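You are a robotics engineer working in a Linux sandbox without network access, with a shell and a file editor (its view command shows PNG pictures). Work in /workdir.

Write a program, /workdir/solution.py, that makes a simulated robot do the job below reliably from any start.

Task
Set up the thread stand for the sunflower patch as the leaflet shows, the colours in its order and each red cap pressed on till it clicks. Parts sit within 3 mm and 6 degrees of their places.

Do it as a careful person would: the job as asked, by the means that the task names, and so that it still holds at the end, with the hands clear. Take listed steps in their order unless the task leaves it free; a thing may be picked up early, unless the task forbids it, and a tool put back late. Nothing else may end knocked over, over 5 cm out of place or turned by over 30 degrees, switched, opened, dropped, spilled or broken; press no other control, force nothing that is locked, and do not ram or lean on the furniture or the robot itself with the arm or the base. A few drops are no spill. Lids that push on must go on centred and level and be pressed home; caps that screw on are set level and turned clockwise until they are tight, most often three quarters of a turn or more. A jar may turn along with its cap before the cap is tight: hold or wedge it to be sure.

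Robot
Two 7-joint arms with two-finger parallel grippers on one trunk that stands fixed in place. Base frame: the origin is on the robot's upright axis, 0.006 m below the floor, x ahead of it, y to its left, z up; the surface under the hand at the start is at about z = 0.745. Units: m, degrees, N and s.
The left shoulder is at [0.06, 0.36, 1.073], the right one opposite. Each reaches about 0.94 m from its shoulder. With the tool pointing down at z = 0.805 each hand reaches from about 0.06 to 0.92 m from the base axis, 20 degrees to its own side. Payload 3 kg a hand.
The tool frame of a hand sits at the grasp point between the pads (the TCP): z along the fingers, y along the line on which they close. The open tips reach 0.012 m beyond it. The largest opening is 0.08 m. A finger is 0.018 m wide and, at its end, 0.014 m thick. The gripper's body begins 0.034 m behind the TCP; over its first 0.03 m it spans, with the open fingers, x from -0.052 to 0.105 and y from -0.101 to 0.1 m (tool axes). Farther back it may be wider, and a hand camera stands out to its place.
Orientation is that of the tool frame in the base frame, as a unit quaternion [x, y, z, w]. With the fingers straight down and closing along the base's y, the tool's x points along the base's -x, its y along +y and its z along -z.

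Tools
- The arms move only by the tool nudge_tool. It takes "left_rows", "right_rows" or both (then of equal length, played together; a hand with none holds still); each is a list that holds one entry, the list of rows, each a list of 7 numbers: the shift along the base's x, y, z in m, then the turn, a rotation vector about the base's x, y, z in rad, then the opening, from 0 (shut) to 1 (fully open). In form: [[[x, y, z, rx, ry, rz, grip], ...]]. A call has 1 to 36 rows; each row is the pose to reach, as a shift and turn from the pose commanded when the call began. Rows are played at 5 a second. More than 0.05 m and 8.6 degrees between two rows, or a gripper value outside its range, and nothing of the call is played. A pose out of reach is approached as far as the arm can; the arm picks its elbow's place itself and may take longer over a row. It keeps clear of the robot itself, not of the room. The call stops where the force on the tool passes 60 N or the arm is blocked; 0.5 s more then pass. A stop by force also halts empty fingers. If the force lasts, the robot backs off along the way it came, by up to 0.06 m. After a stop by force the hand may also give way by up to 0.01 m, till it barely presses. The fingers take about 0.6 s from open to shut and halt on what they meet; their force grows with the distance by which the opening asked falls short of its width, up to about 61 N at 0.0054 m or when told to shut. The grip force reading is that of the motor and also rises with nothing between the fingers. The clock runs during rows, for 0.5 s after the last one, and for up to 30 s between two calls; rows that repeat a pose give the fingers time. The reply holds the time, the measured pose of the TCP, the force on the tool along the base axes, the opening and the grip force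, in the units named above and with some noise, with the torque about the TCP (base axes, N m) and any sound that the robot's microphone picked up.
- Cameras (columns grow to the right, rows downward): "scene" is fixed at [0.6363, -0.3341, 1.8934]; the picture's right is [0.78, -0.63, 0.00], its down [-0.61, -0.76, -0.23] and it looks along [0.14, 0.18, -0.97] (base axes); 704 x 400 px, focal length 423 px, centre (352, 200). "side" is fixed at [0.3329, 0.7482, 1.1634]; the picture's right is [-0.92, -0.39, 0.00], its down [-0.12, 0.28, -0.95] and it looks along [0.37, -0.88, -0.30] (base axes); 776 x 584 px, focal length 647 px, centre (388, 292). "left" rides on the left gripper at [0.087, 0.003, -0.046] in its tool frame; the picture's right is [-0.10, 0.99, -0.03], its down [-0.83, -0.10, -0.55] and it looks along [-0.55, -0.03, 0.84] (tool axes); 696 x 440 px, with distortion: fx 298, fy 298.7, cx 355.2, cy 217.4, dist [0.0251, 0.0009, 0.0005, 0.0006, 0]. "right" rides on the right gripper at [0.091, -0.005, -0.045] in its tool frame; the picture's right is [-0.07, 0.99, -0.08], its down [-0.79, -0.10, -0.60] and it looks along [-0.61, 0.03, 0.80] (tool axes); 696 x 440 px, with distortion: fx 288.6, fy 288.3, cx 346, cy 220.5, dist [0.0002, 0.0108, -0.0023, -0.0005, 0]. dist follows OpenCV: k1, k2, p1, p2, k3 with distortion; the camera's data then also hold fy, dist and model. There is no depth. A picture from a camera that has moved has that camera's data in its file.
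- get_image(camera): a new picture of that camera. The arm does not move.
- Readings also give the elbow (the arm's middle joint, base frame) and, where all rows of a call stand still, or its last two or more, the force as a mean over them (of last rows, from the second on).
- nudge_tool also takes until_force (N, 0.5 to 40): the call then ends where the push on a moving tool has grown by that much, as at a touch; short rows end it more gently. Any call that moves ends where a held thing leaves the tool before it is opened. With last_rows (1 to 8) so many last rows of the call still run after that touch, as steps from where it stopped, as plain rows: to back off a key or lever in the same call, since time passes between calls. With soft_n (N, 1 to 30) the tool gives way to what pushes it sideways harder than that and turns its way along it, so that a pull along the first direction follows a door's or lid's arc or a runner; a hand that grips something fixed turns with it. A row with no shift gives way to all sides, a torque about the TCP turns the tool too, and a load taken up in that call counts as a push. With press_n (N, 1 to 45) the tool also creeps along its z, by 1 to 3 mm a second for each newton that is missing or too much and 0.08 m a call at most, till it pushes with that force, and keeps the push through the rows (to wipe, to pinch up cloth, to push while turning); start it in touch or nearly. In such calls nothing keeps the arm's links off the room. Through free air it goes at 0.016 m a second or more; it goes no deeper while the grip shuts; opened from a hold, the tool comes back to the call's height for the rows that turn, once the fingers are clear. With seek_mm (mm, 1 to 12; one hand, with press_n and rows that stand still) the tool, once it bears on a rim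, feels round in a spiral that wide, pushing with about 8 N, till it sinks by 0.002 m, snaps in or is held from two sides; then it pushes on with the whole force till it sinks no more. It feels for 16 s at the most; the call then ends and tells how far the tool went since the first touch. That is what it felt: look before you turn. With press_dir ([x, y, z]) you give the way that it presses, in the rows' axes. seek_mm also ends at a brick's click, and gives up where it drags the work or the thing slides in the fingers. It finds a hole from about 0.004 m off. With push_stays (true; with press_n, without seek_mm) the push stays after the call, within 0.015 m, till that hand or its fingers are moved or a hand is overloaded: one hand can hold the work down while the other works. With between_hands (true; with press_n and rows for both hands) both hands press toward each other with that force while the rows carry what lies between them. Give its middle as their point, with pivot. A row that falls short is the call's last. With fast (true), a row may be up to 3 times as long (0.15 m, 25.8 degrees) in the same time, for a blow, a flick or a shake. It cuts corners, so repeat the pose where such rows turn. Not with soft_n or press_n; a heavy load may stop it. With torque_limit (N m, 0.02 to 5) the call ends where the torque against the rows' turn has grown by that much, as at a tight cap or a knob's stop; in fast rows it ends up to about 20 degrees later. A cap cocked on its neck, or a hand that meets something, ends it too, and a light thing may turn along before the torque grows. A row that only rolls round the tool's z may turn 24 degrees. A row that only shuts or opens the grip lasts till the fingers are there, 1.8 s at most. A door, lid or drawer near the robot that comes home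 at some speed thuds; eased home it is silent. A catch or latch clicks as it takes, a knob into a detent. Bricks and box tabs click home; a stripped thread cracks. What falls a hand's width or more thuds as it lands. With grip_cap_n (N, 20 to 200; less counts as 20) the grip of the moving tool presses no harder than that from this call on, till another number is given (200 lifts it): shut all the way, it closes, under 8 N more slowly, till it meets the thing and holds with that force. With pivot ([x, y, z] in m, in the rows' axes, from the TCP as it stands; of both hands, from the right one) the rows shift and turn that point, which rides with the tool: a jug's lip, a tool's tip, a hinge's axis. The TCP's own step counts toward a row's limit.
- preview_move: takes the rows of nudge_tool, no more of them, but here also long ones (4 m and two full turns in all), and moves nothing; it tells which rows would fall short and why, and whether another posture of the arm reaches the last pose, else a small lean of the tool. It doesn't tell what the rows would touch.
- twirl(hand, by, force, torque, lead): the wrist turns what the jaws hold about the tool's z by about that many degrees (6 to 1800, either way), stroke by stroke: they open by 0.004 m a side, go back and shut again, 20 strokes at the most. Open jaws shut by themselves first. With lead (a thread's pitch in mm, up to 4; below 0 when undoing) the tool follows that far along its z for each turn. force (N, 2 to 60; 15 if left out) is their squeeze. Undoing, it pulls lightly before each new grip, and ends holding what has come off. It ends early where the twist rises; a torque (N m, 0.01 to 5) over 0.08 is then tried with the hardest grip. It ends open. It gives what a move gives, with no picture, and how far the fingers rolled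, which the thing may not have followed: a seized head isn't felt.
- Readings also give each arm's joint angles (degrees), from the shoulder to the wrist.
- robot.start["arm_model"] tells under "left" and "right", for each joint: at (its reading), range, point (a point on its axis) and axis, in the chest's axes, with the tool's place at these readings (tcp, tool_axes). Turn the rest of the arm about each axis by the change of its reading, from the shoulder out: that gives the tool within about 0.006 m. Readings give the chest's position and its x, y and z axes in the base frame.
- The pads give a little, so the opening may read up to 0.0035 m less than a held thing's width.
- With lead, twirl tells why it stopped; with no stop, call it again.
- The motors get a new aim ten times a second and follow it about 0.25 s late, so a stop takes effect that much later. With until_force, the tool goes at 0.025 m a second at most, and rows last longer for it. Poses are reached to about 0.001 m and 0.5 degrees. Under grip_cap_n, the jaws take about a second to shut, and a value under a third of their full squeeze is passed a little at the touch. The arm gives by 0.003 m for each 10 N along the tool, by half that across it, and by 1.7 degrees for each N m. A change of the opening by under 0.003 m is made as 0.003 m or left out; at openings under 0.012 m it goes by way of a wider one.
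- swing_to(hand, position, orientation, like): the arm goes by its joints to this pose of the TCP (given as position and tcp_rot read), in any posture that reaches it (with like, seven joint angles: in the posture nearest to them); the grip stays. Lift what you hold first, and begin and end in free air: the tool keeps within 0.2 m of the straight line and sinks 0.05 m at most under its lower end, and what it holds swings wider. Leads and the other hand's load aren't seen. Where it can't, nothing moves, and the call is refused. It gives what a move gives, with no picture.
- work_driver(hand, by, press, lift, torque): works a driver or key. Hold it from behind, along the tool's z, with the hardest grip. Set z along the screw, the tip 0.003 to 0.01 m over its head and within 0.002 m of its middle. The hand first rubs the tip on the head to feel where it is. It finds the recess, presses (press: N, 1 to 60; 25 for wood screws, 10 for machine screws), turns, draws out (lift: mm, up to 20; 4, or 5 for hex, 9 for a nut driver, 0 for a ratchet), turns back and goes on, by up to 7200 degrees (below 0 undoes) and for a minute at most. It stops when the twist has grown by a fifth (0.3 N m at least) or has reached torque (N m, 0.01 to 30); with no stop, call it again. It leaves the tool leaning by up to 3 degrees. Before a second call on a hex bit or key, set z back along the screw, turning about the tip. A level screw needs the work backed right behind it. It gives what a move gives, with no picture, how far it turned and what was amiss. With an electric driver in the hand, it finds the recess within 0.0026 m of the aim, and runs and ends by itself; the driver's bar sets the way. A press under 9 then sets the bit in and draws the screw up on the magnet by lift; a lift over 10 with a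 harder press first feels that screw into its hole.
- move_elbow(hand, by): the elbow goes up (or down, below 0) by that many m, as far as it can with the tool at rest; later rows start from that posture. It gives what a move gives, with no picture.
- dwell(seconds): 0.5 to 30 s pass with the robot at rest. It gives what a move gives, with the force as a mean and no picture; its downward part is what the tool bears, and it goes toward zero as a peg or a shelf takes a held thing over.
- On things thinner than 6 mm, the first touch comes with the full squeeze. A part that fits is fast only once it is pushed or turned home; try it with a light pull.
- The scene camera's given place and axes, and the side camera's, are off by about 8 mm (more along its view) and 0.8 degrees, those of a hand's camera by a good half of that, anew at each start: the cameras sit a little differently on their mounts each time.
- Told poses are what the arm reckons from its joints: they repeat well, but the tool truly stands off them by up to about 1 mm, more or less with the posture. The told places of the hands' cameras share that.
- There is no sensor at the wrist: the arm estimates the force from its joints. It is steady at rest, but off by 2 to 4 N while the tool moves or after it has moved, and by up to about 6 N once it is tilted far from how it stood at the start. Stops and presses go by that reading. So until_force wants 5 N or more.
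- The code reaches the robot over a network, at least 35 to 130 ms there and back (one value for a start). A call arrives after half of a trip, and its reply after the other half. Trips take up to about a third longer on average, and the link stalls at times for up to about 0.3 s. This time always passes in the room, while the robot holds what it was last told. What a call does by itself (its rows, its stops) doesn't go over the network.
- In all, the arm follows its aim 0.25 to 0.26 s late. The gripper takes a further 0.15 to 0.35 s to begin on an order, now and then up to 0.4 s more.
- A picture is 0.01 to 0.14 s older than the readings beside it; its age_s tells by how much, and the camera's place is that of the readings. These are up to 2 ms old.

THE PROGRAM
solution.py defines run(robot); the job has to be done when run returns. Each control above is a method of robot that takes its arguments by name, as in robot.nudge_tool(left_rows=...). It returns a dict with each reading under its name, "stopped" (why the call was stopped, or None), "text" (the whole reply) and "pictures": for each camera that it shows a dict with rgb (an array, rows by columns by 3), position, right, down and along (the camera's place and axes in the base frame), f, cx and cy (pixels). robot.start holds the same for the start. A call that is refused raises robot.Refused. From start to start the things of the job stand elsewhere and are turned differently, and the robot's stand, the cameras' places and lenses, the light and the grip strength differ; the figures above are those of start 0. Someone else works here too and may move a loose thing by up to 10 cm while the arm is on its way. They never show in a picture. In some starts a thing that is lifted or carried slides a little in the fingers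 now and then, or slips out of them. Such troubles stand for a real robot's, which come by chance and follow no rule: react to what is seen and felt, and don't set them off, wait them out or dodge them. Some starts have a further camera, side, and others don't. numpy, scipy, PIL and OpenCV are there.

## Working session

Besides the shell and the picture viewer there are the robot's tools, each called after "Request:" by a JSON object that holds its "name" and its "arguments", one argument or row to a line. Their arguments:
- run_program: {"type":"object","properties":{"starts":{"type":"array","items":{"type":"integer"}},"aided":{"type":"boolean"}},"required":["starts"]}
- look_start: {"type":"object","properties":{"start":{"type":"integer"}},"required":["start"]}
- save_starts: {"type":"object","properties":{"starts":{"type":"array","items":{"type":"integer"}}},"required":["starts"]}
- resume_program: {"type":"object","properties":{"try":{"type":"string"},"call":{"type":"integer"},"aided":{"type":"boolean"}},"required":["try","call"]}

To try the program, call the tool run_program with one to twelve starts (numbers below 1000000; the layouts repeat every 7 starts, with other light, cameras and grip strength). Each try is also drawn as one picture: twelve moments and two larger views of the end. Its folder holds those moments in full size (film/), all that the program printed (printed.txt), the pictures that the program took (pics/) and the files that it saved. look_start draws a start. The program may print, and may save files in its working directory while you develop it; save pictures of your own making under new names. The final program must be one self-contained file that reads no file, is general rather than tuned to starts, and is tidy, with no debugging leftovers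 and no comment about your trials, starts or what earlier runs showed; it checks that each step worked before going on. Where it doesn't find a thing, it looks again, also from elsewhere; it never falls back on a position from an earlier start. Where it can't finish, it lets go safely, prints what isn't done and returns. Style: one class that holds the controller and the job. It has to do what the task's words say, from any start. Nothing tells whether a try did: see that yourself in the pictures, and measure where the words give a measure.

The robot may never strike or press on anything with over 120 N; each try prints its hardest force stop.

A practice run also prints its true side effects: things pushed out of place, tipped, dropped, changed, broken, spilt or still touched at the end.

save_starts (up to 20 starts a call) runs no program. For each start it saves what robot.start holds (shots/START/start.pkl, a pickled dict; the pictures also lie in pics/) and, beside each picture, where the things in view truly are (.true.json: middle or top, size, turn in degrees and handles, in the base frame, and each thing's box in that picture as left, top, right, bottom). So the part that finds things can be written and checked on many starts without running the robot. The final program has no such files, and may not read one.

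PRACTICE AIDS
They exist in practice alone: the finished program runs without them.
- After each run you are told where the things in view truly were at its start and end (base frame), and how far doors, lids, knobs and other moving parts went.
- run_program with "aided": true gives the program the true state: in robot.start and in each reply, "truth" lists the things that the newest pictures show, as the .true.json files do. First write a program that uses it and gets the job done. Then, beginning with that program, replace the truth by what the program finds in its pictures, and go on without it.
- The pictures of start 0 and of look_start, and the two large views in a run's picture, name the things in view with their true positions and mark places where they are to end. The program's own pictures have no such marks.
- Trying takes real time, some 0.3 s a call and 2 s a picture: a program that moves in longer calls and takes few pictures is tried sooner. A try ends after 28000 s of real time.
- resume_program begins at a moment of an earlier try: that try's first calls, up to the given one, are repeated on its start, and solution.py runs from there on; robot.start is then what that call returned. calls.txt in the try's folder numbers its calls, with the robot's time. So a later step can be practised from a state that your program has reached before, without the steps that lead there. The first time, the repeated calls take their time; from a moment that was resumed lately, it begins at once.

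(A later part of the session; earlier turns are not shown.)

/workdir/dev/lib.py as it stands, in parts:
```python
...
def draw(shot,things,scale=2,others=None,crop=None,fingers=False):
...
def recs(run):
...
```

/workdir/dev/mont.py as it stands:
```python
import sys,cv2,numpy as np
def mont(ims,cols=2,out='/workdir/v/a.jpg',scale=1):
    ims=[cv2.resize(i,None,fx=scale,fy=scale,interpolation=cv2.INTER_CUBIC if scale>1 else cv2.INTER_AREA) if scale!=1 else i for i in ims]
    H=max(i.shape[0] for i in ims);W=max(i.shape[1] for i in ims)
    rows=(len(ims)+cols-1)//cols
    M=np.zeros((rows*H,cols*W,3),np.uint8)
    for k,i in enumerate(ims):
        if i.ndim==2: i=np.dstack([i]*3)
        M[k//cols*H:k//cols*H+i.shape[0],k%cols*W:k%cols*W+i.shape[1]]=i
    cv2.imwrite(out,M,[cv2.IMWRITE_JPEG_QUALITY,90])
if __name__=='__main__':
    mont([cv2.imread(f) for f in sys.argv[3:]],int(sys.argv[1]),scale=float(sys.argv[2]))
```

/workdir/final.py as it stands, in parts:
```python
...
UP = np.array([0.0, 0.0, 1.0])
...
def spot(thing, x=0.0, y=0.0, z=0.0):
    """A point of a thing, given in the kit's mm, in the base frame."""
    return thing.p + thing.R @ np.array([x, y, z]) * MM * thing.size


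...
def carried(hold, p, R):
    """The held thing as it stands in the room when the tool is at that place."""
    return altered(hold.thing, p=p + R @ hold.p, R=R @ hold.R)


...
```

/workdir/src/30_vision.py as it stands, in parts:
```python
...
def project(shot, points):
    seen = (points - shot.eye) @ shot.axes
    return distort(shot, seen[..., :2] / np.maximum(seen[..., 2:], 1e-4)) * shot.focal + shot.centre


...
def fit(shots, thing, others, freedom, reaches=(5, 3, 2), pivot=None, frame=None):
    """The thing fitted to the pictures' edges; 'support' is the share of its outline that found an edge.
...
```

Request:
{"name": "run_program", "arguments": {
  "starts": [0],
  "aided": true
}}

```text
start 0: the program ran to its end; ended at 538 s after 236 calls; force stops 0; side effects: stand guide is still touched; picture: runs/005_start0/film.png
truly, at the start (base frame, m): thread stand base middle [0.8, -0.06, 0.794], turned -123.0 degrees; reel seat middle [0.691, -0.264, 0.751], turned -146.0 degrees; brown embroidery reel middle [0.704, 0.26, 0.775], turned -133.0 degrees; reel seat middle [0.525, -0.393, 0.751], turned -112.0 degrees; yellow embroidery reel middle [0.897, 0.197, 0.775], turned -112.0 degrees; reel seat middle [0.585, -0.316, 0.751], turned -66.0 degrees; green embroidery reel middle [0.627, 0.025, 0.775], turned -105.0 degrees; reel seat middle [0.647, -0.368, 0.751], turned -87.0 degrees; blue embroidery reel middle [0.828, 0.132, 0.775], turned -98.0 degrees; guide mast middle [0.897, -0.375, 0.828], turned 45.0 degrees; guide mast middle [0.85, -0.408, 0.828], turned -57.0 degrees; thread guide bar middle [0.606, -0.115, 0.752], turned -125.0 degrees; reel cap middle [0.797, -0.26, 0.752], turned -107.0 degrees; reel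 cap middle [0.773, -0.302, 0.752], turned -133.0 degrees; reel cap middle [0.733, -0.396, 0.752], turned -104.0 degrees; reel cap middle [0.729, -0.488, 0.752], turned -87.0 degrees
truly, at the end (base frame, m): thread stand base middle [0.801, -0.06, 0.794], turned -123.0 degrees; reel seat middle [0.829, 0.024, 0.768], turned -111.0 degrees; brown embroidery reel middle [0.829, 0.024, 0.803], turned -168.0 degrees; reel seat middle [0.737, -0.121, 0.768], turned -52.0 degrees; yellow embroidery reel middle [0.798, -0.025, 0.803], turned -129.0 degrees; reel seat middle [0.799, -0.024, 0.768], turned -10.0 degrees; green embroidery reel middle [0.767, -0.073, 0.803], turned -105.0 degrees; reel seat middle [0.767, -0.073, 0.768], turned -57.0 degrees; blue embroidery reel middle [0.617, -0.193, 0.764], turned 159.0 degrees; guide mast middle [0.877, -0.004, 0.837], turned 118.0 degrees; guide mast middle [0.782, -0.153, 0.837], turned -36.0 degrees; thread guide bar middle [0.83, -0.078, 0.939], turned -123.0 degrees; reel cap middle [0.829, 0.024, 0.839], turned -14.0 degrees; reel cap middle [0.798, -0.024, 0.839], turned -110.0 degrees; reel cap middle [0.767, -0.073, 0.839], turned -111.0 degrees; reel cap middle [0.737, -0.121, 0.84], turned -94.0 degrees
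 spot(carrier, *place.at), carrier.R @ way.tilt, arm.aim)
                                  ~~~~^^^^^^^^^^^^^^^^^^^^
  File "solution.py", line 137, in spot
    return thing.p + thing.R @ np.array([x, y, z]) * MM * thing.size
           ^^^^^^^
AttributeError: 'NoneType' object has no attribute 'p'
```

```bash
cd /workdir; grep -v '^  #' runs/005_start0/log.txt | grep -v stock | cut -c1-170 | head -150
```

```text
[0] table 0.7425
[5] calibrated 0.7471 0.9557 {'left': ([ 0.0096,  0.0027, -0.0093, -0.0019,  0.0039, -0.0061]), 'right': ([-0.0011, -0.0023,  0.0023,  0.0029,  0.0019,  0.0078])}
[15] calibrated 0.7470 0.9559 {'left': ([ 0.0094,  0.0025, -0.0094, -0.0019,  0.0043, -0.0071]), 'right': ([-0.0012, -0.0025,  0.0022,  0.0027,  0.0022,  0.0068])}
[25] calibrated 0.7463 0.9562 {'left': ([ 0.0093,  0.0024, -0.0089, -0.0016,  0.004 , -0.0077]), 'right': ([-0.0013, -0.003 ,  0.0029,  0.0022,  0.0022,  0.0065])}
[25] reel [0.7034 0.2609 0.7463] [0.2833 0.21   0.1552] [21.81  7.05  1.32  0.03  1.91 10.1 ]
[25] reel [0.7903 0.2957 0.7463] [0.2757 0.2046 0.3129] [ 2.93 21.48 13.53  8.46  3.33  0.04]
[25] reel [0.8912 0.2631 0.7463] [0.4963 0.2816 0.3299] [12.96 14.36  2.66  1.45  0.05  4.78]
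[25] reel [0.8968 0.1978 0.7463] [0.4859 0.3792 0.138 ] [26.82  5.95  0.    1.65  3.45 14.59]
[25] reel [0.8281 0.1334 0.7463] [0.168  0.2239 0.3497] [ 0.01  9.17 26.77 21.02 11.29  2.33]
[25] reel [0.6266 0.0262 0.7463] [0.1521 0.2385 0.1441] [ 9.44  0.01  5.96  7.16 15.49 20.49]
[26] leaflet [(([ 1.086, -0.029,  0.746]), ['brown', 'yellow', 'green', 'blue'], (0.12)), (([ 1.083, -0.026,  0.746]), ['brown', 'yellow', 'green', 'blue'], (0.09)), (([ 
[27] plan seat 0 right 1.3076 [  0.691   -0.2622   0.7631 -17.6854  28.       0.    ]
[27] measure seat [ 0.1542 -0.3548  0.104 ] 132.3146 0.7297 1.0000
[27] gripped seat 40.5000 42.0714 [ 0.1653 -0.0087 -0.0099]
[27] hold seat [-0.4907  0.4214 -0.9936] [ 0.1202 -0.7147  0.0666] 0.7150 0.7973
[27] measure stand [-0.9857  0.1313 -0.1582] -122.7452 0.9532 0.3802
[27] above [0.1601 0.0766 0.3379]
[27] down seat 60.1693 of 80.0314 early 60.0000 [-0.3399 -0.0234]
[27] placed seat [ 0.0019 -0.1407  0.993 ] 0.0276 1.0000 0.6757
[28] plan seat 1 left 1.2607 [  0.5855  -0.3151   0.7631 -46.9876  28.      -0.    ]
[28] measure seat [ 0.7555 -0.7857  0.5017] 83.0124 0.8680 1.0000
[28] gripped seat 40.0000 42.0714 [ 0.2677  0.2932 -0.1099]
[29] hold seat [-0.3927  0.0957  0.3764] [ 0.0206 -0.2377  0.0109] 0.6897 0.7838
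[29] measure stand [ 1.2795 -0.2895  0.3204] -122.7074 0.8979 0.7123
[29] above [-0.2472 -0.1197  0.5276]
[29] down seat 59.9590 of 80.0314 early 60.0000 [-0.3472 -0.4197]
[29] placed seat [ 0.4321 -0.2314  1.706 ] 0.0468 0.9600 0.6757
[30] plan seat 2 right 1.2240 [  0.647   -0.3671   0.7631 -32.1101  28.       0.    ]
[30] measure seat [ 0.1901 -0.2315  0.1273] 77.8899 0.8649 1.0000
[30] gripped seat 40.7000 42.0714 [ 0.2192 -0.0696  0.3901]
[30] hold seat [-0.239   0.4444 -0.6674] [ 0.0887 -0.76    0.0512] 0.6780 0.7973
[30] measure stand [-0.9316  0.4119  0.3113] -122.7217 0.8514 0.7254
[30] above [-0.6639  0.274  -0.3895]
[30] down seat 60.3419 of 80.0314 early 60.0000 [ 0.1361 -0.526 ]
[31] placed seat [ 0.0472 -0.8286  0.8074] 0.1040 0.9231 0.7027
[32] plan seat 3 right 1.0317 [  0.5253  -0.3917   0.7631 -62.5442  28.       0.    ]
[32] measure seat [ 0.3063 -0.7632  0.0575] 127.4558 0.9265 1.0000
[32] gripped seat 40.3000 42.0714 [-0.1588  0.3571 -0.3099]
[32] hold seat [-0.2224  0.48   -0.5677] [ 0.1101 -0.4086  0.0563] 0.7040 0.7838
[32] measure stand [ 0.4538 -0.1526  0.0714] -122.7353 0.8296 0.7821
[32] above [-0.2965  0.5389  0.3531]
[32] down seat 44.0845 of 80.0314 early 44.0000 [ 0.1035 -0.3611]
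[32] placed seat [ 0.2256 -0.5211  0.7487] 0.0371 0.9000 0.6757
[33] plan reel 0 left 0.5372 [ 0.7034  0.2609  0.7938 11.8358 28.     -0.    ]
[33] measure reel [0.8414 0.0141 0.6657] 31.8358 0.9143 1.0000
[33] gripped reel 35.8000 37.6731 [-0.0663 -0.4292  0.0891]
[33] hold reel [ 0.5368  0.1839 -0.2999] [-0.0325  0.1437 -0.0184] 0.5943 0.8346
[33] measure stand [ 0.7367 -0.0613  0.1806] -122.6711 0.8600 0.7460
[33] above [ 0.1502  0.4007 -0.084 ]
[33] down reel 11.8076 of 69.9916 early 12.0000 [ 0.3502 -0.2993]
[33] placed reel [ 0.4465 -0.6285  4.1531] 0.3037 0.8379 0.8487
[33] plan reel 1 left 1.8735 [ 0.8968  0.1978  0.7938 34.6371 28.     -0.    ]
[33] measure reel [ 0.7599 -0.247   0.7005] 94.6371 0.9239 1.0000
[33] gripped reel 35.7000 37.6731 [-0.282  -0.3957 -0.4109]
[33] hold reel [2.2754 1.364  0.2234] [0.0857 1.534  0.0373] 0.6564 0.8661
[33] measure stand [-0.3937 -0.309   0.3822] -122.6779 0.8876 0.3108
[33] above [-0.0393  0.1155  0.4874]
[33] down reel 70.1790 of 69.9916 early 12.0000 [ 0.3607 -0.3845]
[33] hold reel [-0.0611  0.2949  0.313 ] [ 0.1083 -0.1136  0.0477] 0.7247 0.8583
[33] measure stand [0.2684 0.1521 0.5169] -122.7119 0.8046 0.3468
[33] above [-0.1883  0.4817 -0.2227]
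[33] down reel 12.6689 of 69.9916 early 12.0000 [1.1117 0.2817]
[33] placed reel [ 0.648  -0.1609  3.0546] 0.6577 0.7862 0.8512
[34] plan reel 2 right 0.6883 [ 0.6266  0.0262  0.7938 17.9036 20.     -0.    ]
[34] measure reel [0.1202 0.659  0.4199] 117.9036 0.7369 1.0000
[34] gripped reel 34.3000 37.6731 [-0.2003  0.6742  0.1891]
[34] hold reel [ 0.5346  0.3796 -2.5889] [-0.0801  2.689  -0.0212] 0.5709 0.7273
[35] measure stand [-0.959   0.2967  0.3644] -122.7104 0.8815 0.4324
[35] above [-0.1096  0.075  -0.3317]
[35] down reel 12.3599 of 69.9916 early 12.0000 [0.8904 0.075 ]
[35] placed reel [ 0.604  -0.2797  2.51  ] 0.7633 0.8726 0.8968
[35] plan reel 3 left 0.7451 [  0.8281   0.1334   0.7938 -16.2133  35.      -0.    ]
[35] measure reel [ 0.6004 -0.342   0.4553] 3.7867 0.8830 1.0000
[35] gripped reel 36.4000 37.6731 [-0.0578 -0.0282  0.4891]
[35] hold reel [2.3796 1.3543 1.6147] [-0.0333  1.9974 -0.0245] 0.6068 0.8512
[35] measure stand [ 1.0396 -0.1016  0.604 ] -122.7111 0.9165 0.3708
[35] above [-0.1865 -0.3646 -0.463 ]
[35] down reel 71.1286 of 69.9916 early 0.0000 [ 0.5135 -0.9646]
[35] hold reel [-0.2265  0.115  -1.1884] [-0.0368  0.0485 -0.0289] 0.7495 0.8279
[35] measure stand [-0.195  -0.1151  0.9567] -122.7069 0.9251 0.3775
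[35] above [0.149  0.2795 0.4961]
[35] down reel 69.4877 of 69.9916 early 0.0000 [-0.351  -0.3205]
[35] hold reel [-0.013   0.0265 -0.1159] [-0.0126  0.0056 -0.0091] 0.7633 0.8279
[35] measure stand [ 0.0851 -0.1414  0.8511] -122.6916 0.8947 0.3753
[35] above [-0.0772 -0.1139 -0.2069]
[35] down reel 69.2847 of 69.9916 early 0.0000 [0.4228 0.1861]
[35] placed reel [ 0.1391 -1.2563  1.1148] 1.2040 0.1180 0.8922
[36] plan cap 0 right 1.5132 [  0.7965  -0.2586   0.7631 -85.4967  28.       0.    ]
[36] measure cap [ 0.5292 -0.3623  0.1318] 74.5033 0.7097 1.0000
[36] gripped cap 25.5000 26.0078 [-0.1859  0.2106  0.2901]
[36] hold cap [ 0.1391  0.3842 -1.1567] [ 0.0702 -0.2477  0.0356] 0.8421 0.6129
[36] measure stand [-1.1484  0.3051 -0.1425] -122.7550 1.0000 0.2877
[36] above [-0.0795  0.4363  0.294 ]
[36] down cap 2.6899 of 10.9959 early 0.0000 [0.4205 0.4363]
[36] pressed [0.3205 0.1363 1.6899]
[36] placed cap [0.4592 0.3    2.7112] 0.0975 1.0000 1.0000
[36] plan cap 1 right 1.0533 [  0.7729  -0.3002   0.7631 -15.9595  28.       0.    ]
[36] measure cap [ 0.6079 -0.2096  0.171 ] 74.0405 0.8710 1.0000
[36] gripped cap 25.8000 26.0078 [0.0611 0.004  1.2901]
[37] hold cap [-0.1253  0.3882 -0.5935] [ 0.0764 -0.4791  0.0431] 0.9000 0.6452
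[37] measure stand [0.4764 0.0056 0.0947] -122.7570 1.0000 0.2857
[37] above [ 0.1404 -0.0863 -0.0871]
[37] down cap 2.9088 of 10.9959 early 0.0000 [0.2404 0.5137]
[37] pressed [0.0404 0.0137 2.0088]
[37] placed cap [0.2462 0.2075 2.2973] 0.1064 1.0000 1.0000
[37] plan cap 2 right 1.0163 [  0.7326  -0.3945   0.7631 -25.9975  28.       0.    ]
[37] measure cap [ 0.8666 -0.2042  0.2295] 74.0025 0.9194 1.0000
[37] gripped cap 25.5000 26.0078 [-0.0453 -0.3167  0.3901]
[37] hold cap [ 0.0691  0.4385 -1.1298] [ 0.0742 -0.5911  0.0417] 0.9211 0.6129
[37] measure stand [-0.1677  0.0211  0.4823] -122.7303 0.9908 0.3227
[37] above [-0.0249 -0.48    0.0937]
[37] down cap 1.9897 of 10.9959 early 0.0000 [0.4751 0.32  ]
[37] pressed [0.2751 0.02   0.7897]
[37] placed cap [ 0.5256 -0.1667  2.4812] 0.0755 1.0000 1.0000
[38] plan cap 3 right 0.9846 [  0.7292  -0.4862   0.7631 -25.8403  28.      -0.    ]
[38] measure cap [ 0.8051 -0.4695  0.2402] 74.1597 0.9032 1.0000
[38] gripped cap 25.8000 26.0078 [ 0.0177  0.0931 -0.0099]
[38] hold cap [ 0.0456  0.4672 -0.9226] [ 0.0767 -0.8626  0.0426] 0.9231 0.6290
[38] measure stand [0.3301 0.0385 0.2922] -122.7592 0.9839 0.3041
[38] above [ 0.4694 -0.115   0.1117]
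[38] down cap 2.5076 of 10.9959 early 0.0000 [0.4694 0.085 ]
[38] pressed [0.4694 0.185  2.0076]
[38] placed cap [ 0.9636 -0.5148  3.53  ] 0.0786 1.0000 1.0000
[38] plan mast 0 right 0.7230 [  0.8969  -0.3743   0.8763 -60.      35.       0.    ]
[38] measure block [-0.4134  1.3939 -0.1762] 34.5079 1.0000 0.8571
[38] gripped mast 11.3000 11.2828 [-0.1318 -0.2195 -0.4283]
[38] hold mast [ 0.0109  0.8622 -1.2617] [0.2016 0.3271 0.1395] 0.8244 0.7216
[38] measure stand [-0.3781 -0.1846 -0.2387] -122.7824 1.0000 0.2088
[38] above [ 0.2434 -0.0931 -0.2153]
[38] down mast 0.9853 of 21.8007 early 0.0000 [0.3434 0.3069]
[38] placed mast [-0.2137  0.4697  1.5563] 0.1209 0.9044 0.7320
[39] plan mast 1 right 0.0951 [  0.8492  -0.4054   0.8763 -25.4921  28.       0.    ]
[39] measure block [ 0.5584 -0.3697 -0.1156] 34.5555 1.0000 0.9286
[39] gripped mast 11.3000 11.2828 [ 0.1721 -0.3288 -0.0283]
[39] hold mast [-0.2731  0.6888 -0.4881] [ 0.1832 -0.0488  0.0977] 0.8742 0.7526
[39] measure stand [0.267  0.0857 0.3051] -122.7054 1.0000 0.1868
[39] above [ 0.3937  0.4621 -0.0241]
[39] down mast 1.1766 of 21.8007 early 0.0000 [0.5937 0.2621]
[39] placed mast [-0.1249  0.1966  0.4516] 0.1245 0.8558 0.7812
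[42] plan bar 0 right 2.3959 [   0.6059   -0.1136    0.7617 -125.5105  -10.        0.    ]
[42] measure bar [-0.6085 -0.9293 -0.2751] -125.4761 0.9556 0.8140
[42] gripped bar 16.4000 17.4023 [-0.3041 -0.2262  0.2302]
[42] hold bar [ 0.2312  0.1036 -0.5473] [ 0.0003  0.2728 -0.0541] 0.6000 0.6515
[42] measure stand [0. 0. 0.] -122.7054 0.0000 0.0000
Traceback (most recent call last):
  File "solution.py", line 1258, in run
    else: job.run()
          ~~~~~~~^^
  File "solution.py", line 1215, in run
    self.put(plan.arm, place)
```

```bash
cd /workdir && python3 -c "
import cv2
im=cv2.imread('runs/005_start0/film.png'); print(im.shape); s=1400/im.shape[1]; cv2.imwrite('v/a.jpg',cv2.resize(im,None,fx=s,fy=s,interpolation=cv2.INTER_AREA))"
```

```text
(1000, 1280, 3)
```

View /workdir/v/a.jpg

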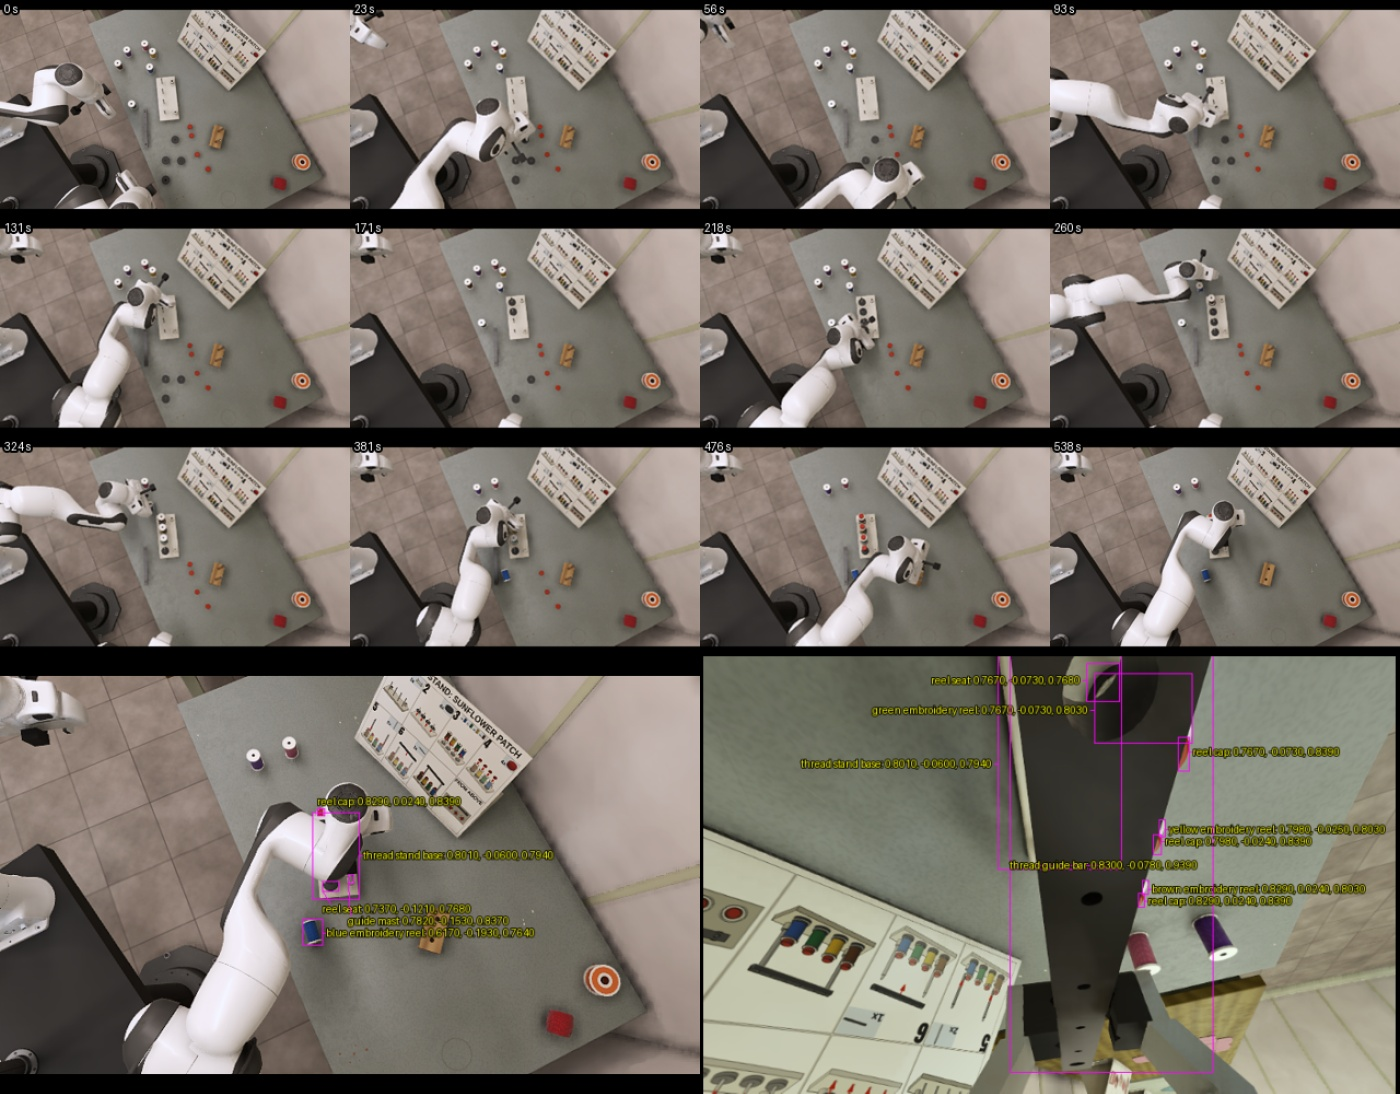

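```bash
cd /workdir && awk '/plan reel 3/,/plan cap 2/' runs/005_start0/log.txt | cut -c1-330; grep -c . runs/005_start0/log.txt; grep -i "sound\|click\|thud\|reach" runs/005_start0/log.txt | sed 's/ -> .*q\[[^]]*\]//' | cut -c1-260
```

```text
[35] plan reel 3 left 0.7451 [  0.8281   0.1334   0.7938 -16.2133  35.      -0.    ]
  #131 nudge r t=319.3 n=19 d=[-318.5 -408.9  161.3]  -> [0.4497, -0.4804, 1.0465] F[1.8, -0.5, 2.1] w0.0442/0.1 q[-20, -26, 5, 151, -6, 48, -132]  
  #132 nudge l t=324.4 n=21 d=[ 378.1 -346.6 -192.5]  -> [0.8277, 0.1335, 0.8531] F[0.9, 0.6, 0.2] w0.0477/0.0 q[21, 50, -4, 88, 13, 6, -189]  
  #133 look left
[35] measure reel [ 0.6004 -0.342   0.4553] 3.7867 0.8830 1.0000
  #134 nudge l t=328.5 n=17 d=[  0.7  -0.4 -59.9] {'until_force': 9} -> [0.8286, 0.1329, 0.7942] F[1.4, -1.6, 0.8] w0.0477/0.0 q[19, 58, -2, 84, 11, 2, -188]  
  #135 nudge l t=330.1 n=2 d=[0. 0. 0.] {'grip_cap_n': 40} -> [0.8286, 0.133, 0.7943] F[1.3, -1.7, 0.7] w0.0364/35.6 q[19, 58, -2, 84, 11, 2, -188]  
[35] gripped reel 36.4000 37.6731 [-0.0578 -0.0282  0.4891]
  #136 nudge l t=331.5 n=4 d=[ 0.  0. 20.]  -> [0.8289, 0.1332, 0.8138] F[1.9, -0.2, -2.2] w0.0364/35.6 q[19, 55, -2, 85, 11, 3, -188]  
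  #137 nudge l t=336.3 n=20 d=[ -93.1 -252.6   98.5]  -> [0.7354, -0.1193, 0.9128] F[1.6, 0.0, -0.9] w0.0363/35.3 q[63, 61, -39, 65, 4, 42, -117]  
  #138 look left
[35] hold reel [2.3796 1.3543 1.6147] [-0.0333  1.9974 -0.0245] 0.6068 0.8512
[35] measure stand [ 1.0396 -0.1016  0.604 ] -122.7111 0.9165 0.3708
  #139 nudge l t=337.8 n=4 d=[  0.3  -1.1 -19. ]  -> [0.7356, -0.1209, 0.893] F[0.6, -0.5, 1.2] w0.0363/35.6 q[61, 63, -37, 64, 4, 42, -118]  
[35] above [-0.1865 -0.3646 -0.463 ]
  #140 nudge l t=340.2 n=30 d=[  0.    0.1 -75.9] {'until_force': 9} -> [0.7363, -0.1215, 0.8906] F[1.0, -0.1, -0.5] w0.0363/34.7 q[61, 63, -37, 63, 4, 42, -117] stopped in row 9 (left hand): the force on the tool changed by as much as was asked; the commanded pose now lies on the row's line, as far along as the tool got ["stopp
[35] down reel 71.1286 of 69.9916 early 0.0000 [ 0.5135 -0.9646]
  #141 nudge l t=341.7 n=4 d=[-0.5  1.  20.9]  -> [0.7355, -0.1196, 0.911] F[1.5, 0.4, -2.6] w0.0363/35.1 q[61, 61, -36, 64, 3, 43, -118]  
  #142 look left
[35] hold reel [-0.2265  0.115  -1.1884] [-0.0368  0.0485 -0.0289] 0.7495 0.8279
[35] measure stand [-0.195  -0.1151  0.9567] -122.7069 0.9251 0.3775
  #143 nudge l t=343.0 n=3 d=[  0.4  -1.2 -16. ]  -> [0.736, -0.1205, 0.8955] F[1.1, -0.2, -0.3] w0.0363/35.3 q[61, 63, -36, 63, 3, 43, -118]  
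[35] above [0.149  0.2795 0.4961]
  #144 nudge l t=345.3 n=30 d=[ -0.1  -0.1 -76.2] {'until_force': 9} -> [0.7355, -0.1211, 0.8905] F[0.0, -0.5, 0.2] w0.0363/34.6 q[61, 63, -36, 64, 3, 42, -117] stopped in row 8 (left hand): the force on the tool changed by as much as was asked; the commanded pose now lies on the row's line, as far along as the tool got ["stoppe
[35] down reel 69.4877 of 69.9916 early 0.0000 [-0.351  -0.3205]
  #145 nudge l t=346.9 n=4 d=[ 0.4  0.3 22.5]  -> [0.7362, -0.1205, 0.9132] F[1.1, -1.3, -2.6] w0.0363/34.8 q[61, 61, -36, 63, 2, 44, -118]  
  #146 look left
[35] hold reel [-0.013   0.0265 -0.1159] [-0.0126  0.0056 -0.0091] 0.7633 0.8279
[35] measure stand [ 0.0851 -0.1414  0.8511] -122.6916 0.8947 0.3753
  #147 nudge l t=348.5 n=4 d=[ -0.2  -0.5 -18.2]  -> [0.7359, -0.1211, 0.8948] F[0.9, -0.2, -1.6] w0.0363/34.1 q[60, 62, -35, 63, 2, 42, -117]  
[35] above [-0.0772 -0.1139 -0.2069]
  #148 nudge l t=350.8 n=30 d=[  0.    0.1 -75.9] {'until_force': 9} -> [0.7364, -0.1208, 0.8903] F[1.1, -1.0, 0.7] w0.0363/34.5 q[60, 63, -35, 63, 2, 42, -117] stopped in row 8 (left hand): the force on the tool changed by as much as was asked; the commanded pose now lies on the row's line, as far along as the tool got ["stoppe
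[35] down reel 69.2847 of 69.9916 early 0.0000 [0.4228 0.1861]
  #149 nudge l t=352.2 n=4 d=[-0.4 -0.2 22.7]  -> [0.736, -0.1214, 0.9127] F[0.6, -0.7, -2.7] w0.0361/34.4 q[60, 61, -35, 63, 1, 43, -117]  
  #150 nudge l t=353.5 n=2 d=[0. 0. 0.]  -> [0.7361, -0.1214, 0.9125] F[0.6, -0.2, -1.9] w0.0441/0.1 q[60, 61, -35, 63, 1, 44, -117]  
  #151 nudge l t=355.3 n=6 d=[ 0.  0. 50.]  -> [0.7358, -0.1208, 0.963] F[1.9, -0.8, -1.7] w0.0441/0.2 q[60, 57, -35, 62, 0, 48, -119]  
  #152 look left
[35] placed reel [ 0.1391 -1.2563  1.1148] 1.2040 0.1180 0.8922
[36] plan cap 0 right 1.5132 [  0.7965  -0.2586   0.7631 -85.4967  28.       0.    ]
  #153 nudge l t=360.5 n=21 d=[-286.   601.2   83.6]  -> [0.4491, 0.48, 1.0463] F[1.1, -0.4, -0.2] w0.0441/0.0 q[45, -46, -54, 147, -50, 67, -98]  
  #154 nudge r t=365.2 n=18 d=[ 346.5  221.4 -223.2]  -> [0.796, -0.2584, 0.8227] F[1.7, -1.0, 2.0] w0.0353/0.0 q[3, 58, 16, 67, -45, 67, -59]  
  #155 look right
[36] measure cap [ 0.5292 -0.3623  0.1318] 74.5033 0.7097 1.0000
  #156 nudge r t=369.3 n=17 d=[  0.6  -0.4 -59.9] {'until_force': 9} -> [0.7968, -0.2588, 0.7632] F[-0.3, -0.9, 0.3] w0.0353/0.0 q[4, 65, 14, 63, -46, 64, -58]  
  #157 nudge r t=370.9 n=2 d=[0. 0. 0.] {'grip_cap_n': 40} -> [0.7968, -0.2588, 0.7634] F[-0.4, -1.0, 0.4] w0.0255/36.0 q[4, 64, 14, 63, -46, 64, -58]  
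[36] gripped cap 25.5000 26.0078 [-0.1859  0.2106  0.2901]
  #158 nudge r t=372.3 n=4 d=[ 0.  0. 20.]  -> [0.7967, -0.259, 0.7836] F[2.0, -1.2, 1.3] w0.0255/35.7 q[4, 62, 14, 65, -45, 65, -58]  
  #159 nudge r t=377.4 n=22 d=[ 32.4 283.8  98.3]  -> [0.8299, 0.0252, 0.8825] F[1.1, -1.3, 0.8] w0.0255/35.8 q[10, 67, 33, 54, -54, 43, -135]  
  #160 look right
[36] hold cap [ 0.1391  0.3842 -1.1567] [ 0.0702 -0.2477  0.0356] 0.8421 0.6129
[36] measure stand [-1.1484  0.3051 -0.1425] -122.7550 1.0000 0.2877
  #161 nudge r t=378.8 n=3 d=[ -1.3  -0.2 -17.2]  -> [0.828, 0.0252, 0.8648] F[1.2, -1.4, 2.6] w0.0255/36.0 q[10, 68, 32, 54, -55, 42, -135]  
[36] above [-0.0795  0.4363  0.294 ]
  #162 nudge r t=381.4 n=10 d=[  0.   -0.1 -17. ] {'until_force': 9} -> [0.8285, 0.0252, 0.8522] F[0.7, -2.4, 8.1] w0.0255/36.0 q[10, 69, 31, 54, -55, 40, -134]  
[36] down cap 2.6899 of 10.9959 early 0.0000 [0.4205 0.4363]
  #163 nudge r t=383.6 n=8 d=[0. 0. 0.] {'press_n': 30, 'press_dir': [0, 0, -1]} -> [0.8284, 0.0249, 0.8512] F[-9.4, -7.1, 30.0] w0.0255/36.2 q[10, 69, 31, 54, -55, 40, -134]  ['heard: snap']
[36] pressed [0.3205 0.1363 1.6899]
  #164 nudge r t=386.2 n=2 d=[0. 0. 0.]  -> [0.8284, 0.0248, 0.8513] F[0.6, -1.9, 2.1] w0.0315/0.0 q[10, 69, 30, 55, -55, 40, -134]  
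  #165 nudge r t=388.0 n=6 d=[ 0.  0. 50.]  -> [0.8278, 0.0248, 0.8815] F[1.4, -0.6, 0.9] w0.0315/0.0 q[10, 66, 32, 56, -53, 42, -135]  
  #166 look right
[36] placed cap [0.4592 0.3    2.7112] 0.0975 1.0000 1.0000
[36] plan cap 1 right 1.0533 [  0.7729  -0.3002   0.7631 -15.9595  28.       0.    ]
  #167 nudge r t=391.9 n=13 d=[ -54.9 -325.   -58.4]  -> [0.773, -0.2999, 0.8223] F[1.2, -1.7, 0.7] w0.0356/0.1 q[-12, 44, 17, 100, -65, 19, -108]  
  #168 look right
[36] measure cap [ 0.6079 -0.2096  0.171 ] 74.0405 0.8710 1.0000
  #169 nudge r t=396.0 n=17 d=[  0.5  -0.5 -59.2] {'until_force': 9} -> [0.7739, -0.3006, 0.7639] F[1.2, -1.2, 2.7] w0.0356/0.1 q[-9, 51, 12, 95, -70, 16, -102]  
  #170 nudge r t=397.8 n=2 d=[0. 0. 0.] {'grip_cap_n': 40} -> [0.7736, -0.3004, 0.7644] F[1.1, -0.7, 2.2] w0.0258/36.0 q[-9, 51, 12, 95, -70, 16, -102]  
[36] gripped cap 25.8000 26.0078 [0.0611 0.004  1.2901]
  #171 nudge r t=399.2 n=4 d=[ 0.  0. 20.]  -> [0.7737, -0.3006, 0.7838] F[0.9, -1.3, -0.2] w0.0258/36.2 q[-10, 49, 13, 97, -68, 17, -104]  
  #172 nudge r t=404.0 n=20 d=[ 23.8 277.5  98.7]  -> [0.7976, -0.0228, 0.8825] F[1.6, -2.1, 2.0] w0.0258/35.9 q[2, 55, 30, 76, -56, 34, -128]  
  #173 look right
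[37] hold cap [-0.1253  0.3882 -0.5935] [ 0.0764 -0.4791  0.0431] 0.9000 0.6452
[37] measure stand [0.4764 0.0056 0.0947] -122.7570 1.0000 0.2857
  #174 nudge r t=405.3 n=3 d=[  0.5  -0.4 -17.3]  -> [0.7981, -0.0235, 0.8651] F[2.4, -2.1, 0.4] w0.0258/36.4 q[3, 56, 29, 76, -57, 33, -128]  
[37] above [ 0.1404 -0.0863 -0.0871]
  #175 nudge r t=408.0 n=10 d=[ -0.   0. -17.] {'until_force': 9} -> [0.7982, -0.0229, 0.8531] F[1.7, -1.7, 2.6] w0.0258/35.8 q[3, 58, 28, 75, -58, 32, -127] stopped in row 10 (right hand): the force on the tool changed by as much as was asked; the commanded pose now lies on the row's line, as far along as the tool got ["stopped
[37] down cap 2.9088 of 10.9959 early 0.0000 [0.2404 0.5137]
  #176 nudge r t=410.3 n=8 d=[0. 0. 0.] {'press_n': 30, 'press_dir': [0, 0, -1]} -> [0.798, -0.0234, 0.8522] F[-5.0, -4.9, 29.9] w0.0258/35.8 q[4, 58, 27, 75, -58, 31, -126]  ['heard: snap']
[37] pressed [0.0404 0.0137 2.0088]
  #177 nudge r t=412.3 n=2 d=[0. 0. 0.]  -> [0.798, -0.0235, 0.8521] F[1.6, -1.2, 1.5] w0.0316/0.1 q[4, 57, 27, 76, -58, 31, -125]  
  #178 nudge r t=414.1 n=6 d=[ 0.  0. 50.]  -> [0.7978, -0.024, 0.8829] F[0.6, -1.5, -0.4] w0.0316/0.0 q[3, 54, 29, 77, -56, 33, -128]  
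  #179 look right
[37] placed cap [0.2462 0.2075 2.2973] 0.1064 1.0000 1.0000
[37] plan cap 2 right 1.0163 [  0.7326  -0.3945   0.7631 -25.9975  28.       0.    ]
421
  #29 nudge r t=74.3 n=16 d=[ 113.9  334.1 -171.5]   ['right hand out of reach, approached as far as the arm can: row 10 (row 10: the arm is stretched; short by 0.017 m and 2.0 degrees)']
```

```bash
cd /workdir && cat > dev/held.py <<'E'
import sys; sys.path.insert(0,'dev')
from lib import *
R=recs(sys.argv[1]); ims=[]
for r in R:
    arm=[a for a in r.arms if a.hand==r.shot.hand][0]
    if arm.held and arm.held.thing.kind in sys.argv[2].split(','):
        s=r.shot; t=carried(arm.held,s.p,s.R)
        f=fit([s], t, [], (3, 0.3, 3, 0.3, 3, 0.3, 0), (6, 4, 2, 2), s.p, s.R)
        oth=[x for x in r.things if x is not arm.held.thing and x.kind!='leaflet']
        im=draw(s,[f]+oth,2,crop=(spot(f,0,0,25 if t.kind=='reel' else 0),115),fingers=True); cv2.putText(im,str(r.n),(5,20),0,.6,(0,255,255)); ims.append(im)
mont(ims[:6] if len(sys.argv)<4 else [ims[int(i)] for i in sys.argv[3].split(',')],3)
E
python3 dev/held.py 005_start0 reel
```

```text
(no output)
```

View /workdir/v/a.jpg

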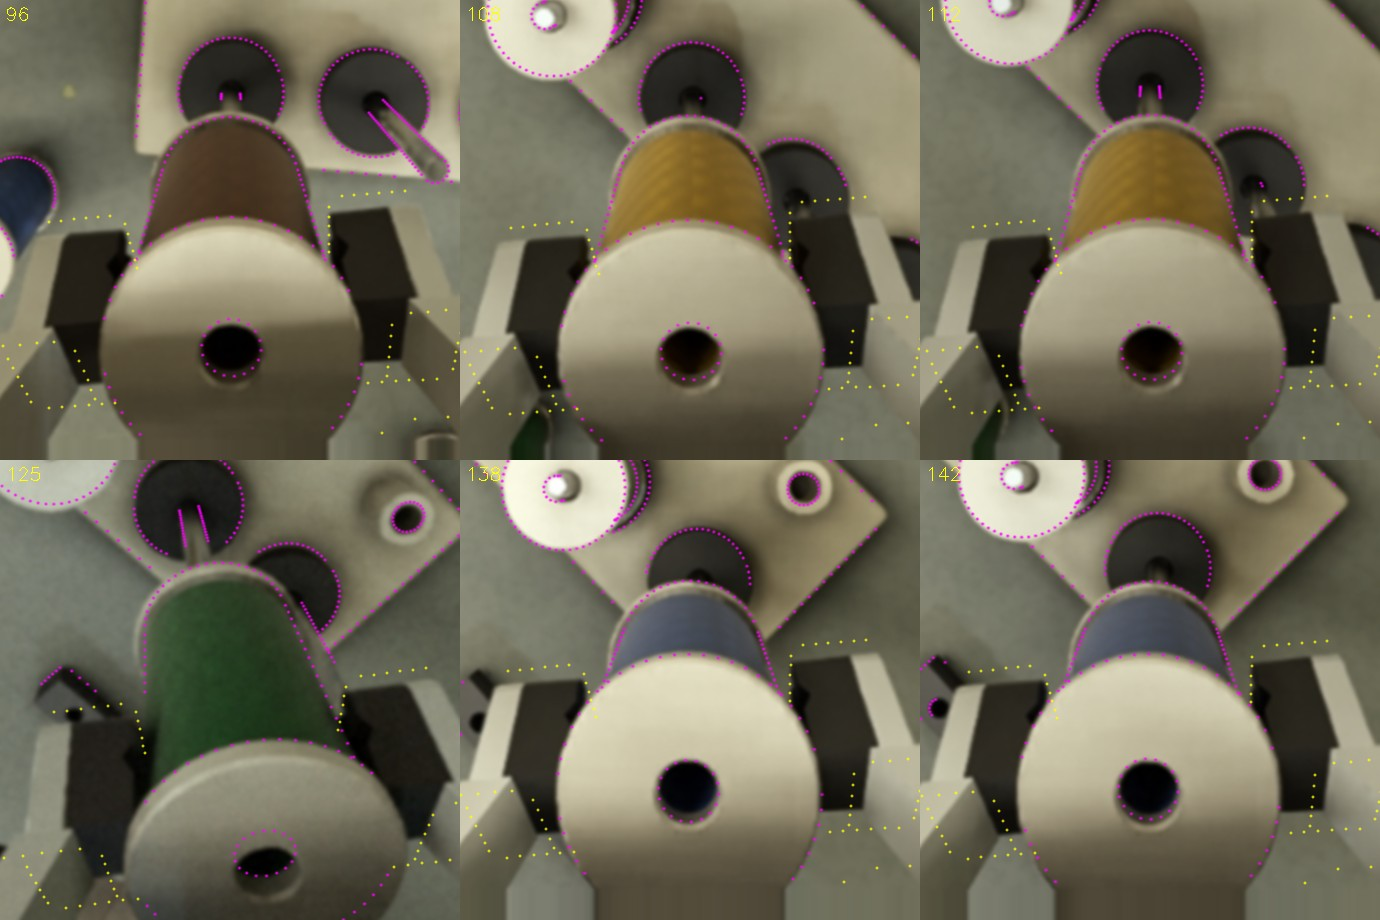

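```bash
cd /workdir && cat dev/dims2.py; cat > dev/zoom.py <<'E'
import sys; sys.path.insert(0,'dev')
from lib import *
R={r.n:r for r in recs(sys.argv[1])}; ims=[]
for a in sys.argv[2:]:
    r=R[int(a)]; s=r.shot; raw=cv2.imread(r.file); u=project(s,s.p-0.012*UP)
    ims.append(cv2.resize(cv2.getRectSubPix(raw,(230,230),(u[0],min(u[1],325))),None,fx=2,fy=2,interpolation=cv2.INTER_CUBIC))
mont(ims,3)
E
grep -B1 "hold" runs/005_start0/log.txt | grep -v '^--' | paste - - | cut -c1-60
```

```text
from dims import *
from scipy.spatial import cKDTree
def bundle(run,n,names,intr=False):
    S,m=load(run); S=S[:18]; T=truth(n); T.append(make('block',[.8735,-.3915,.7455],yawed(35)))
    for t in T: t.p[2]=0.7455+(0.0075 if t.kind=='mast' else 0)
    K=SimpleNamespace(**vars(KIT))
    for s in S: s.eye0,s.axes0=s.eye.copy(),s.axes.copy(); s.f0=s.focal.copy(); s.c0=s.centre.copy()
    nT=len(T); iz=6; it=10; idm=it+3*nT; ish=idm+len(names); N=ish+6*len(S)
    sig=np.r_[[5e-3]*3,[0.01]*3,0.01,np.array([0.01,2,2])*(1 if intr else 1e-6),[0.003,0.003,0.03]*nT,[2.]*len(names),([4e-4]*3+[5e-4]*3)*len(S)]
    x=np.zeros(N)
    for rnd,reach in enumerate((5,4,3,2.5,2,2,1.5)):
        rows=[];off=[];W=[];kinds=[]
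        sh=kit_shapes(K); pert=[kit_shapes(altered(K,**{d:getattr(K,d)+1e-4})) for d in names]
        for t in T: t.shape=sh[t.kind]
        for si,s in enumerate(S):
            for ti,t in enumerate(T):
                O=[o for o in T if o is not t]
                f=fit([s],slide(s,t,[],0.012),O,(5,5,0,0,0,0,0)) if rnd<2 else t
                e=find_edges(s,f,O,reach)
                if not e or e.share<0.4: continue
                J=np.zeros((len(e.points),N)); g=e.slope
                J[:,:3]=-g@s.R; J[:,3:6]=-np.cross(e.points-s.eye,g)@s.R; J[:,6]=g[:,2]
                J[:,7]=((e.pixels-s.centre)*e.normal).sum(1); J[:,8:10]=e.normal
                J[:,it+3*ti:it+3*ti+2]=g[:,:2]; J[:,it+3*ti+2]=np.cross(e.points-f.p,g)[:,2]
                J[:,ish+6*si:ish+6*si+3]=-g; J[:,ish+6*si+3:ish+6*si+6]=-np.cross(e.points-s.eye,g)
                for di,ps in enumerate(pert):
                    P=outline(altered(f,shape=ps[t.kind]),s.eye)[0]; d,j=cKDTree(P).query(e.points)
                    J[:,idm+di]=np.where(d<1e-6,((P[j]-e.points)*g).sum(1)/1e-4,0)
                rows.append(J); off.append(e.offset+g@(f.p-t.p)); W.append(e.clear*e.weight); kinds+=[t.kind+str(a) for a in e.tone]
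        J=np.vstack(rows);off=np.concatenate(off);W=np.concatenate(W);kinds=np.array(kinds)
        st=robust_solve(J,off,W,sig**-2,x,8 if rnd<2 else 2); x+=st
        for ti,t in enumerate(T): t.p=t.p+[*st[it+3*ti:it+3*ti+2],st[6]]; t.R=turn(UP*st[it+3*ti+2])@t.R
        for di,d in enumerate(names): setattr(K,d,getattr(K,d)+st[idm+di])
        for si,s in enumerate(S):
            s.eye=s.eye0+s.R@x[:3]+x[ish+6*si:ish+6*si+3]; s.axes=turn(s.R@x[3:6]+x[ish+6*si+3:ish+6*si+6])@s.axes0; s.focal=s.f0*(1+x[7]); s.centre=s.c0+x[8:10]; s.slack=3*MM
    r=off-J@st
    print('cam',x[:3]*1e3,np.degrees(x[3:6]),'z',x[6]*1e3,'intr',x[7:10]); 
    print({str(k):(round(float(np.median(r[(kinds==k)&(W>.2)])),2),round(float(np.median(abs(r[(kinds==k)&(W>.2)]))),2)) for k in sorted(set(kinds))})
    print(' '.join(f'{d}={getattr(K,d):.2f}' for d in names)); sh=x[ish:].reshape(-1,6); print('shots sd',sh[:,:3].std(0)*1e3,np.degrees(sh[:,3:].std(0)), 'xy',x[it:idm].reshape(-1,3)[:,:2].mean(0)*1e3)
    return S,T
if __name__=='__main__':
    names=[d for d in vars(KIT) if d not in('tip_r','tip_h','socket_r','cap_bore','block_hole','block_floor')]
    run=sys.argv[1]
    S,T=bundle(run,0,names,int(sys.argv[2]))
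    pickle.dump((S,T),open('/tmp/'+run.split('/')[-1]+'.pkl','wb'))
  #45 look right	[27] hold seat [-0.4907  0.4214 -0.9936] [ 
  #58 look left	[29] hold seat [-0.3927  0.0957  0.3764] [ 0
  #71 look right	[30] hold seat [-0.239   0.4444 -0.6674] [ 
  #83 look right	[32] hold seat [-0.2224  0.48   -0.5677] [ 
  #96 look left	[33] hold reel [ 0.5368  0.1839 -0.2999] [-0
  #108 look left	[33] hold reel [2.2754 1.364  0.2234] [0.08
  #112 look left	[33] hold reel [-0.0611  0.2949  0.313 ] [ 
  #125 look right	[34] hold reel [ 0.5346  0.3796 -2.5889] [
  #138 look left	[35] hold reel [2.3796 1.3543 1.6147] [-0.0
  #142 look left	[35] hold reel [-0.2265  0.115  -1.1884] [-
  #146 look left	[35] hold reel [-0.013   0.0265 -0.1159] [-
  #160 look right	[36] hold cap [ 0.1391  0.3842 -1.1567] [ 
  #173 look right	[37] hold cap [-0.1253  0.3882 -0.5935] [ 
  #186 look right	[37] hold cap [ 0.0691  0.4385 -1.1298] [ 
  #199 look right	[38] hold cap [ 0.0456  0.4672 -0.9226] [ 
  #212 look right	[38] hold mast [ 0.0109  0.8622 -1.2617] [
  #224 look right	[39] hold mast [-0.2731  0.6888 -0.4881] [
  #236 look right	[42] hold bar [ 0.2312  0.1036 -0.5473] [ 
```

```bash
cd /workdir && python3 dev/zoom.py 005_start0 45 58 108 160 212 224
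```

```text
(no output)
```

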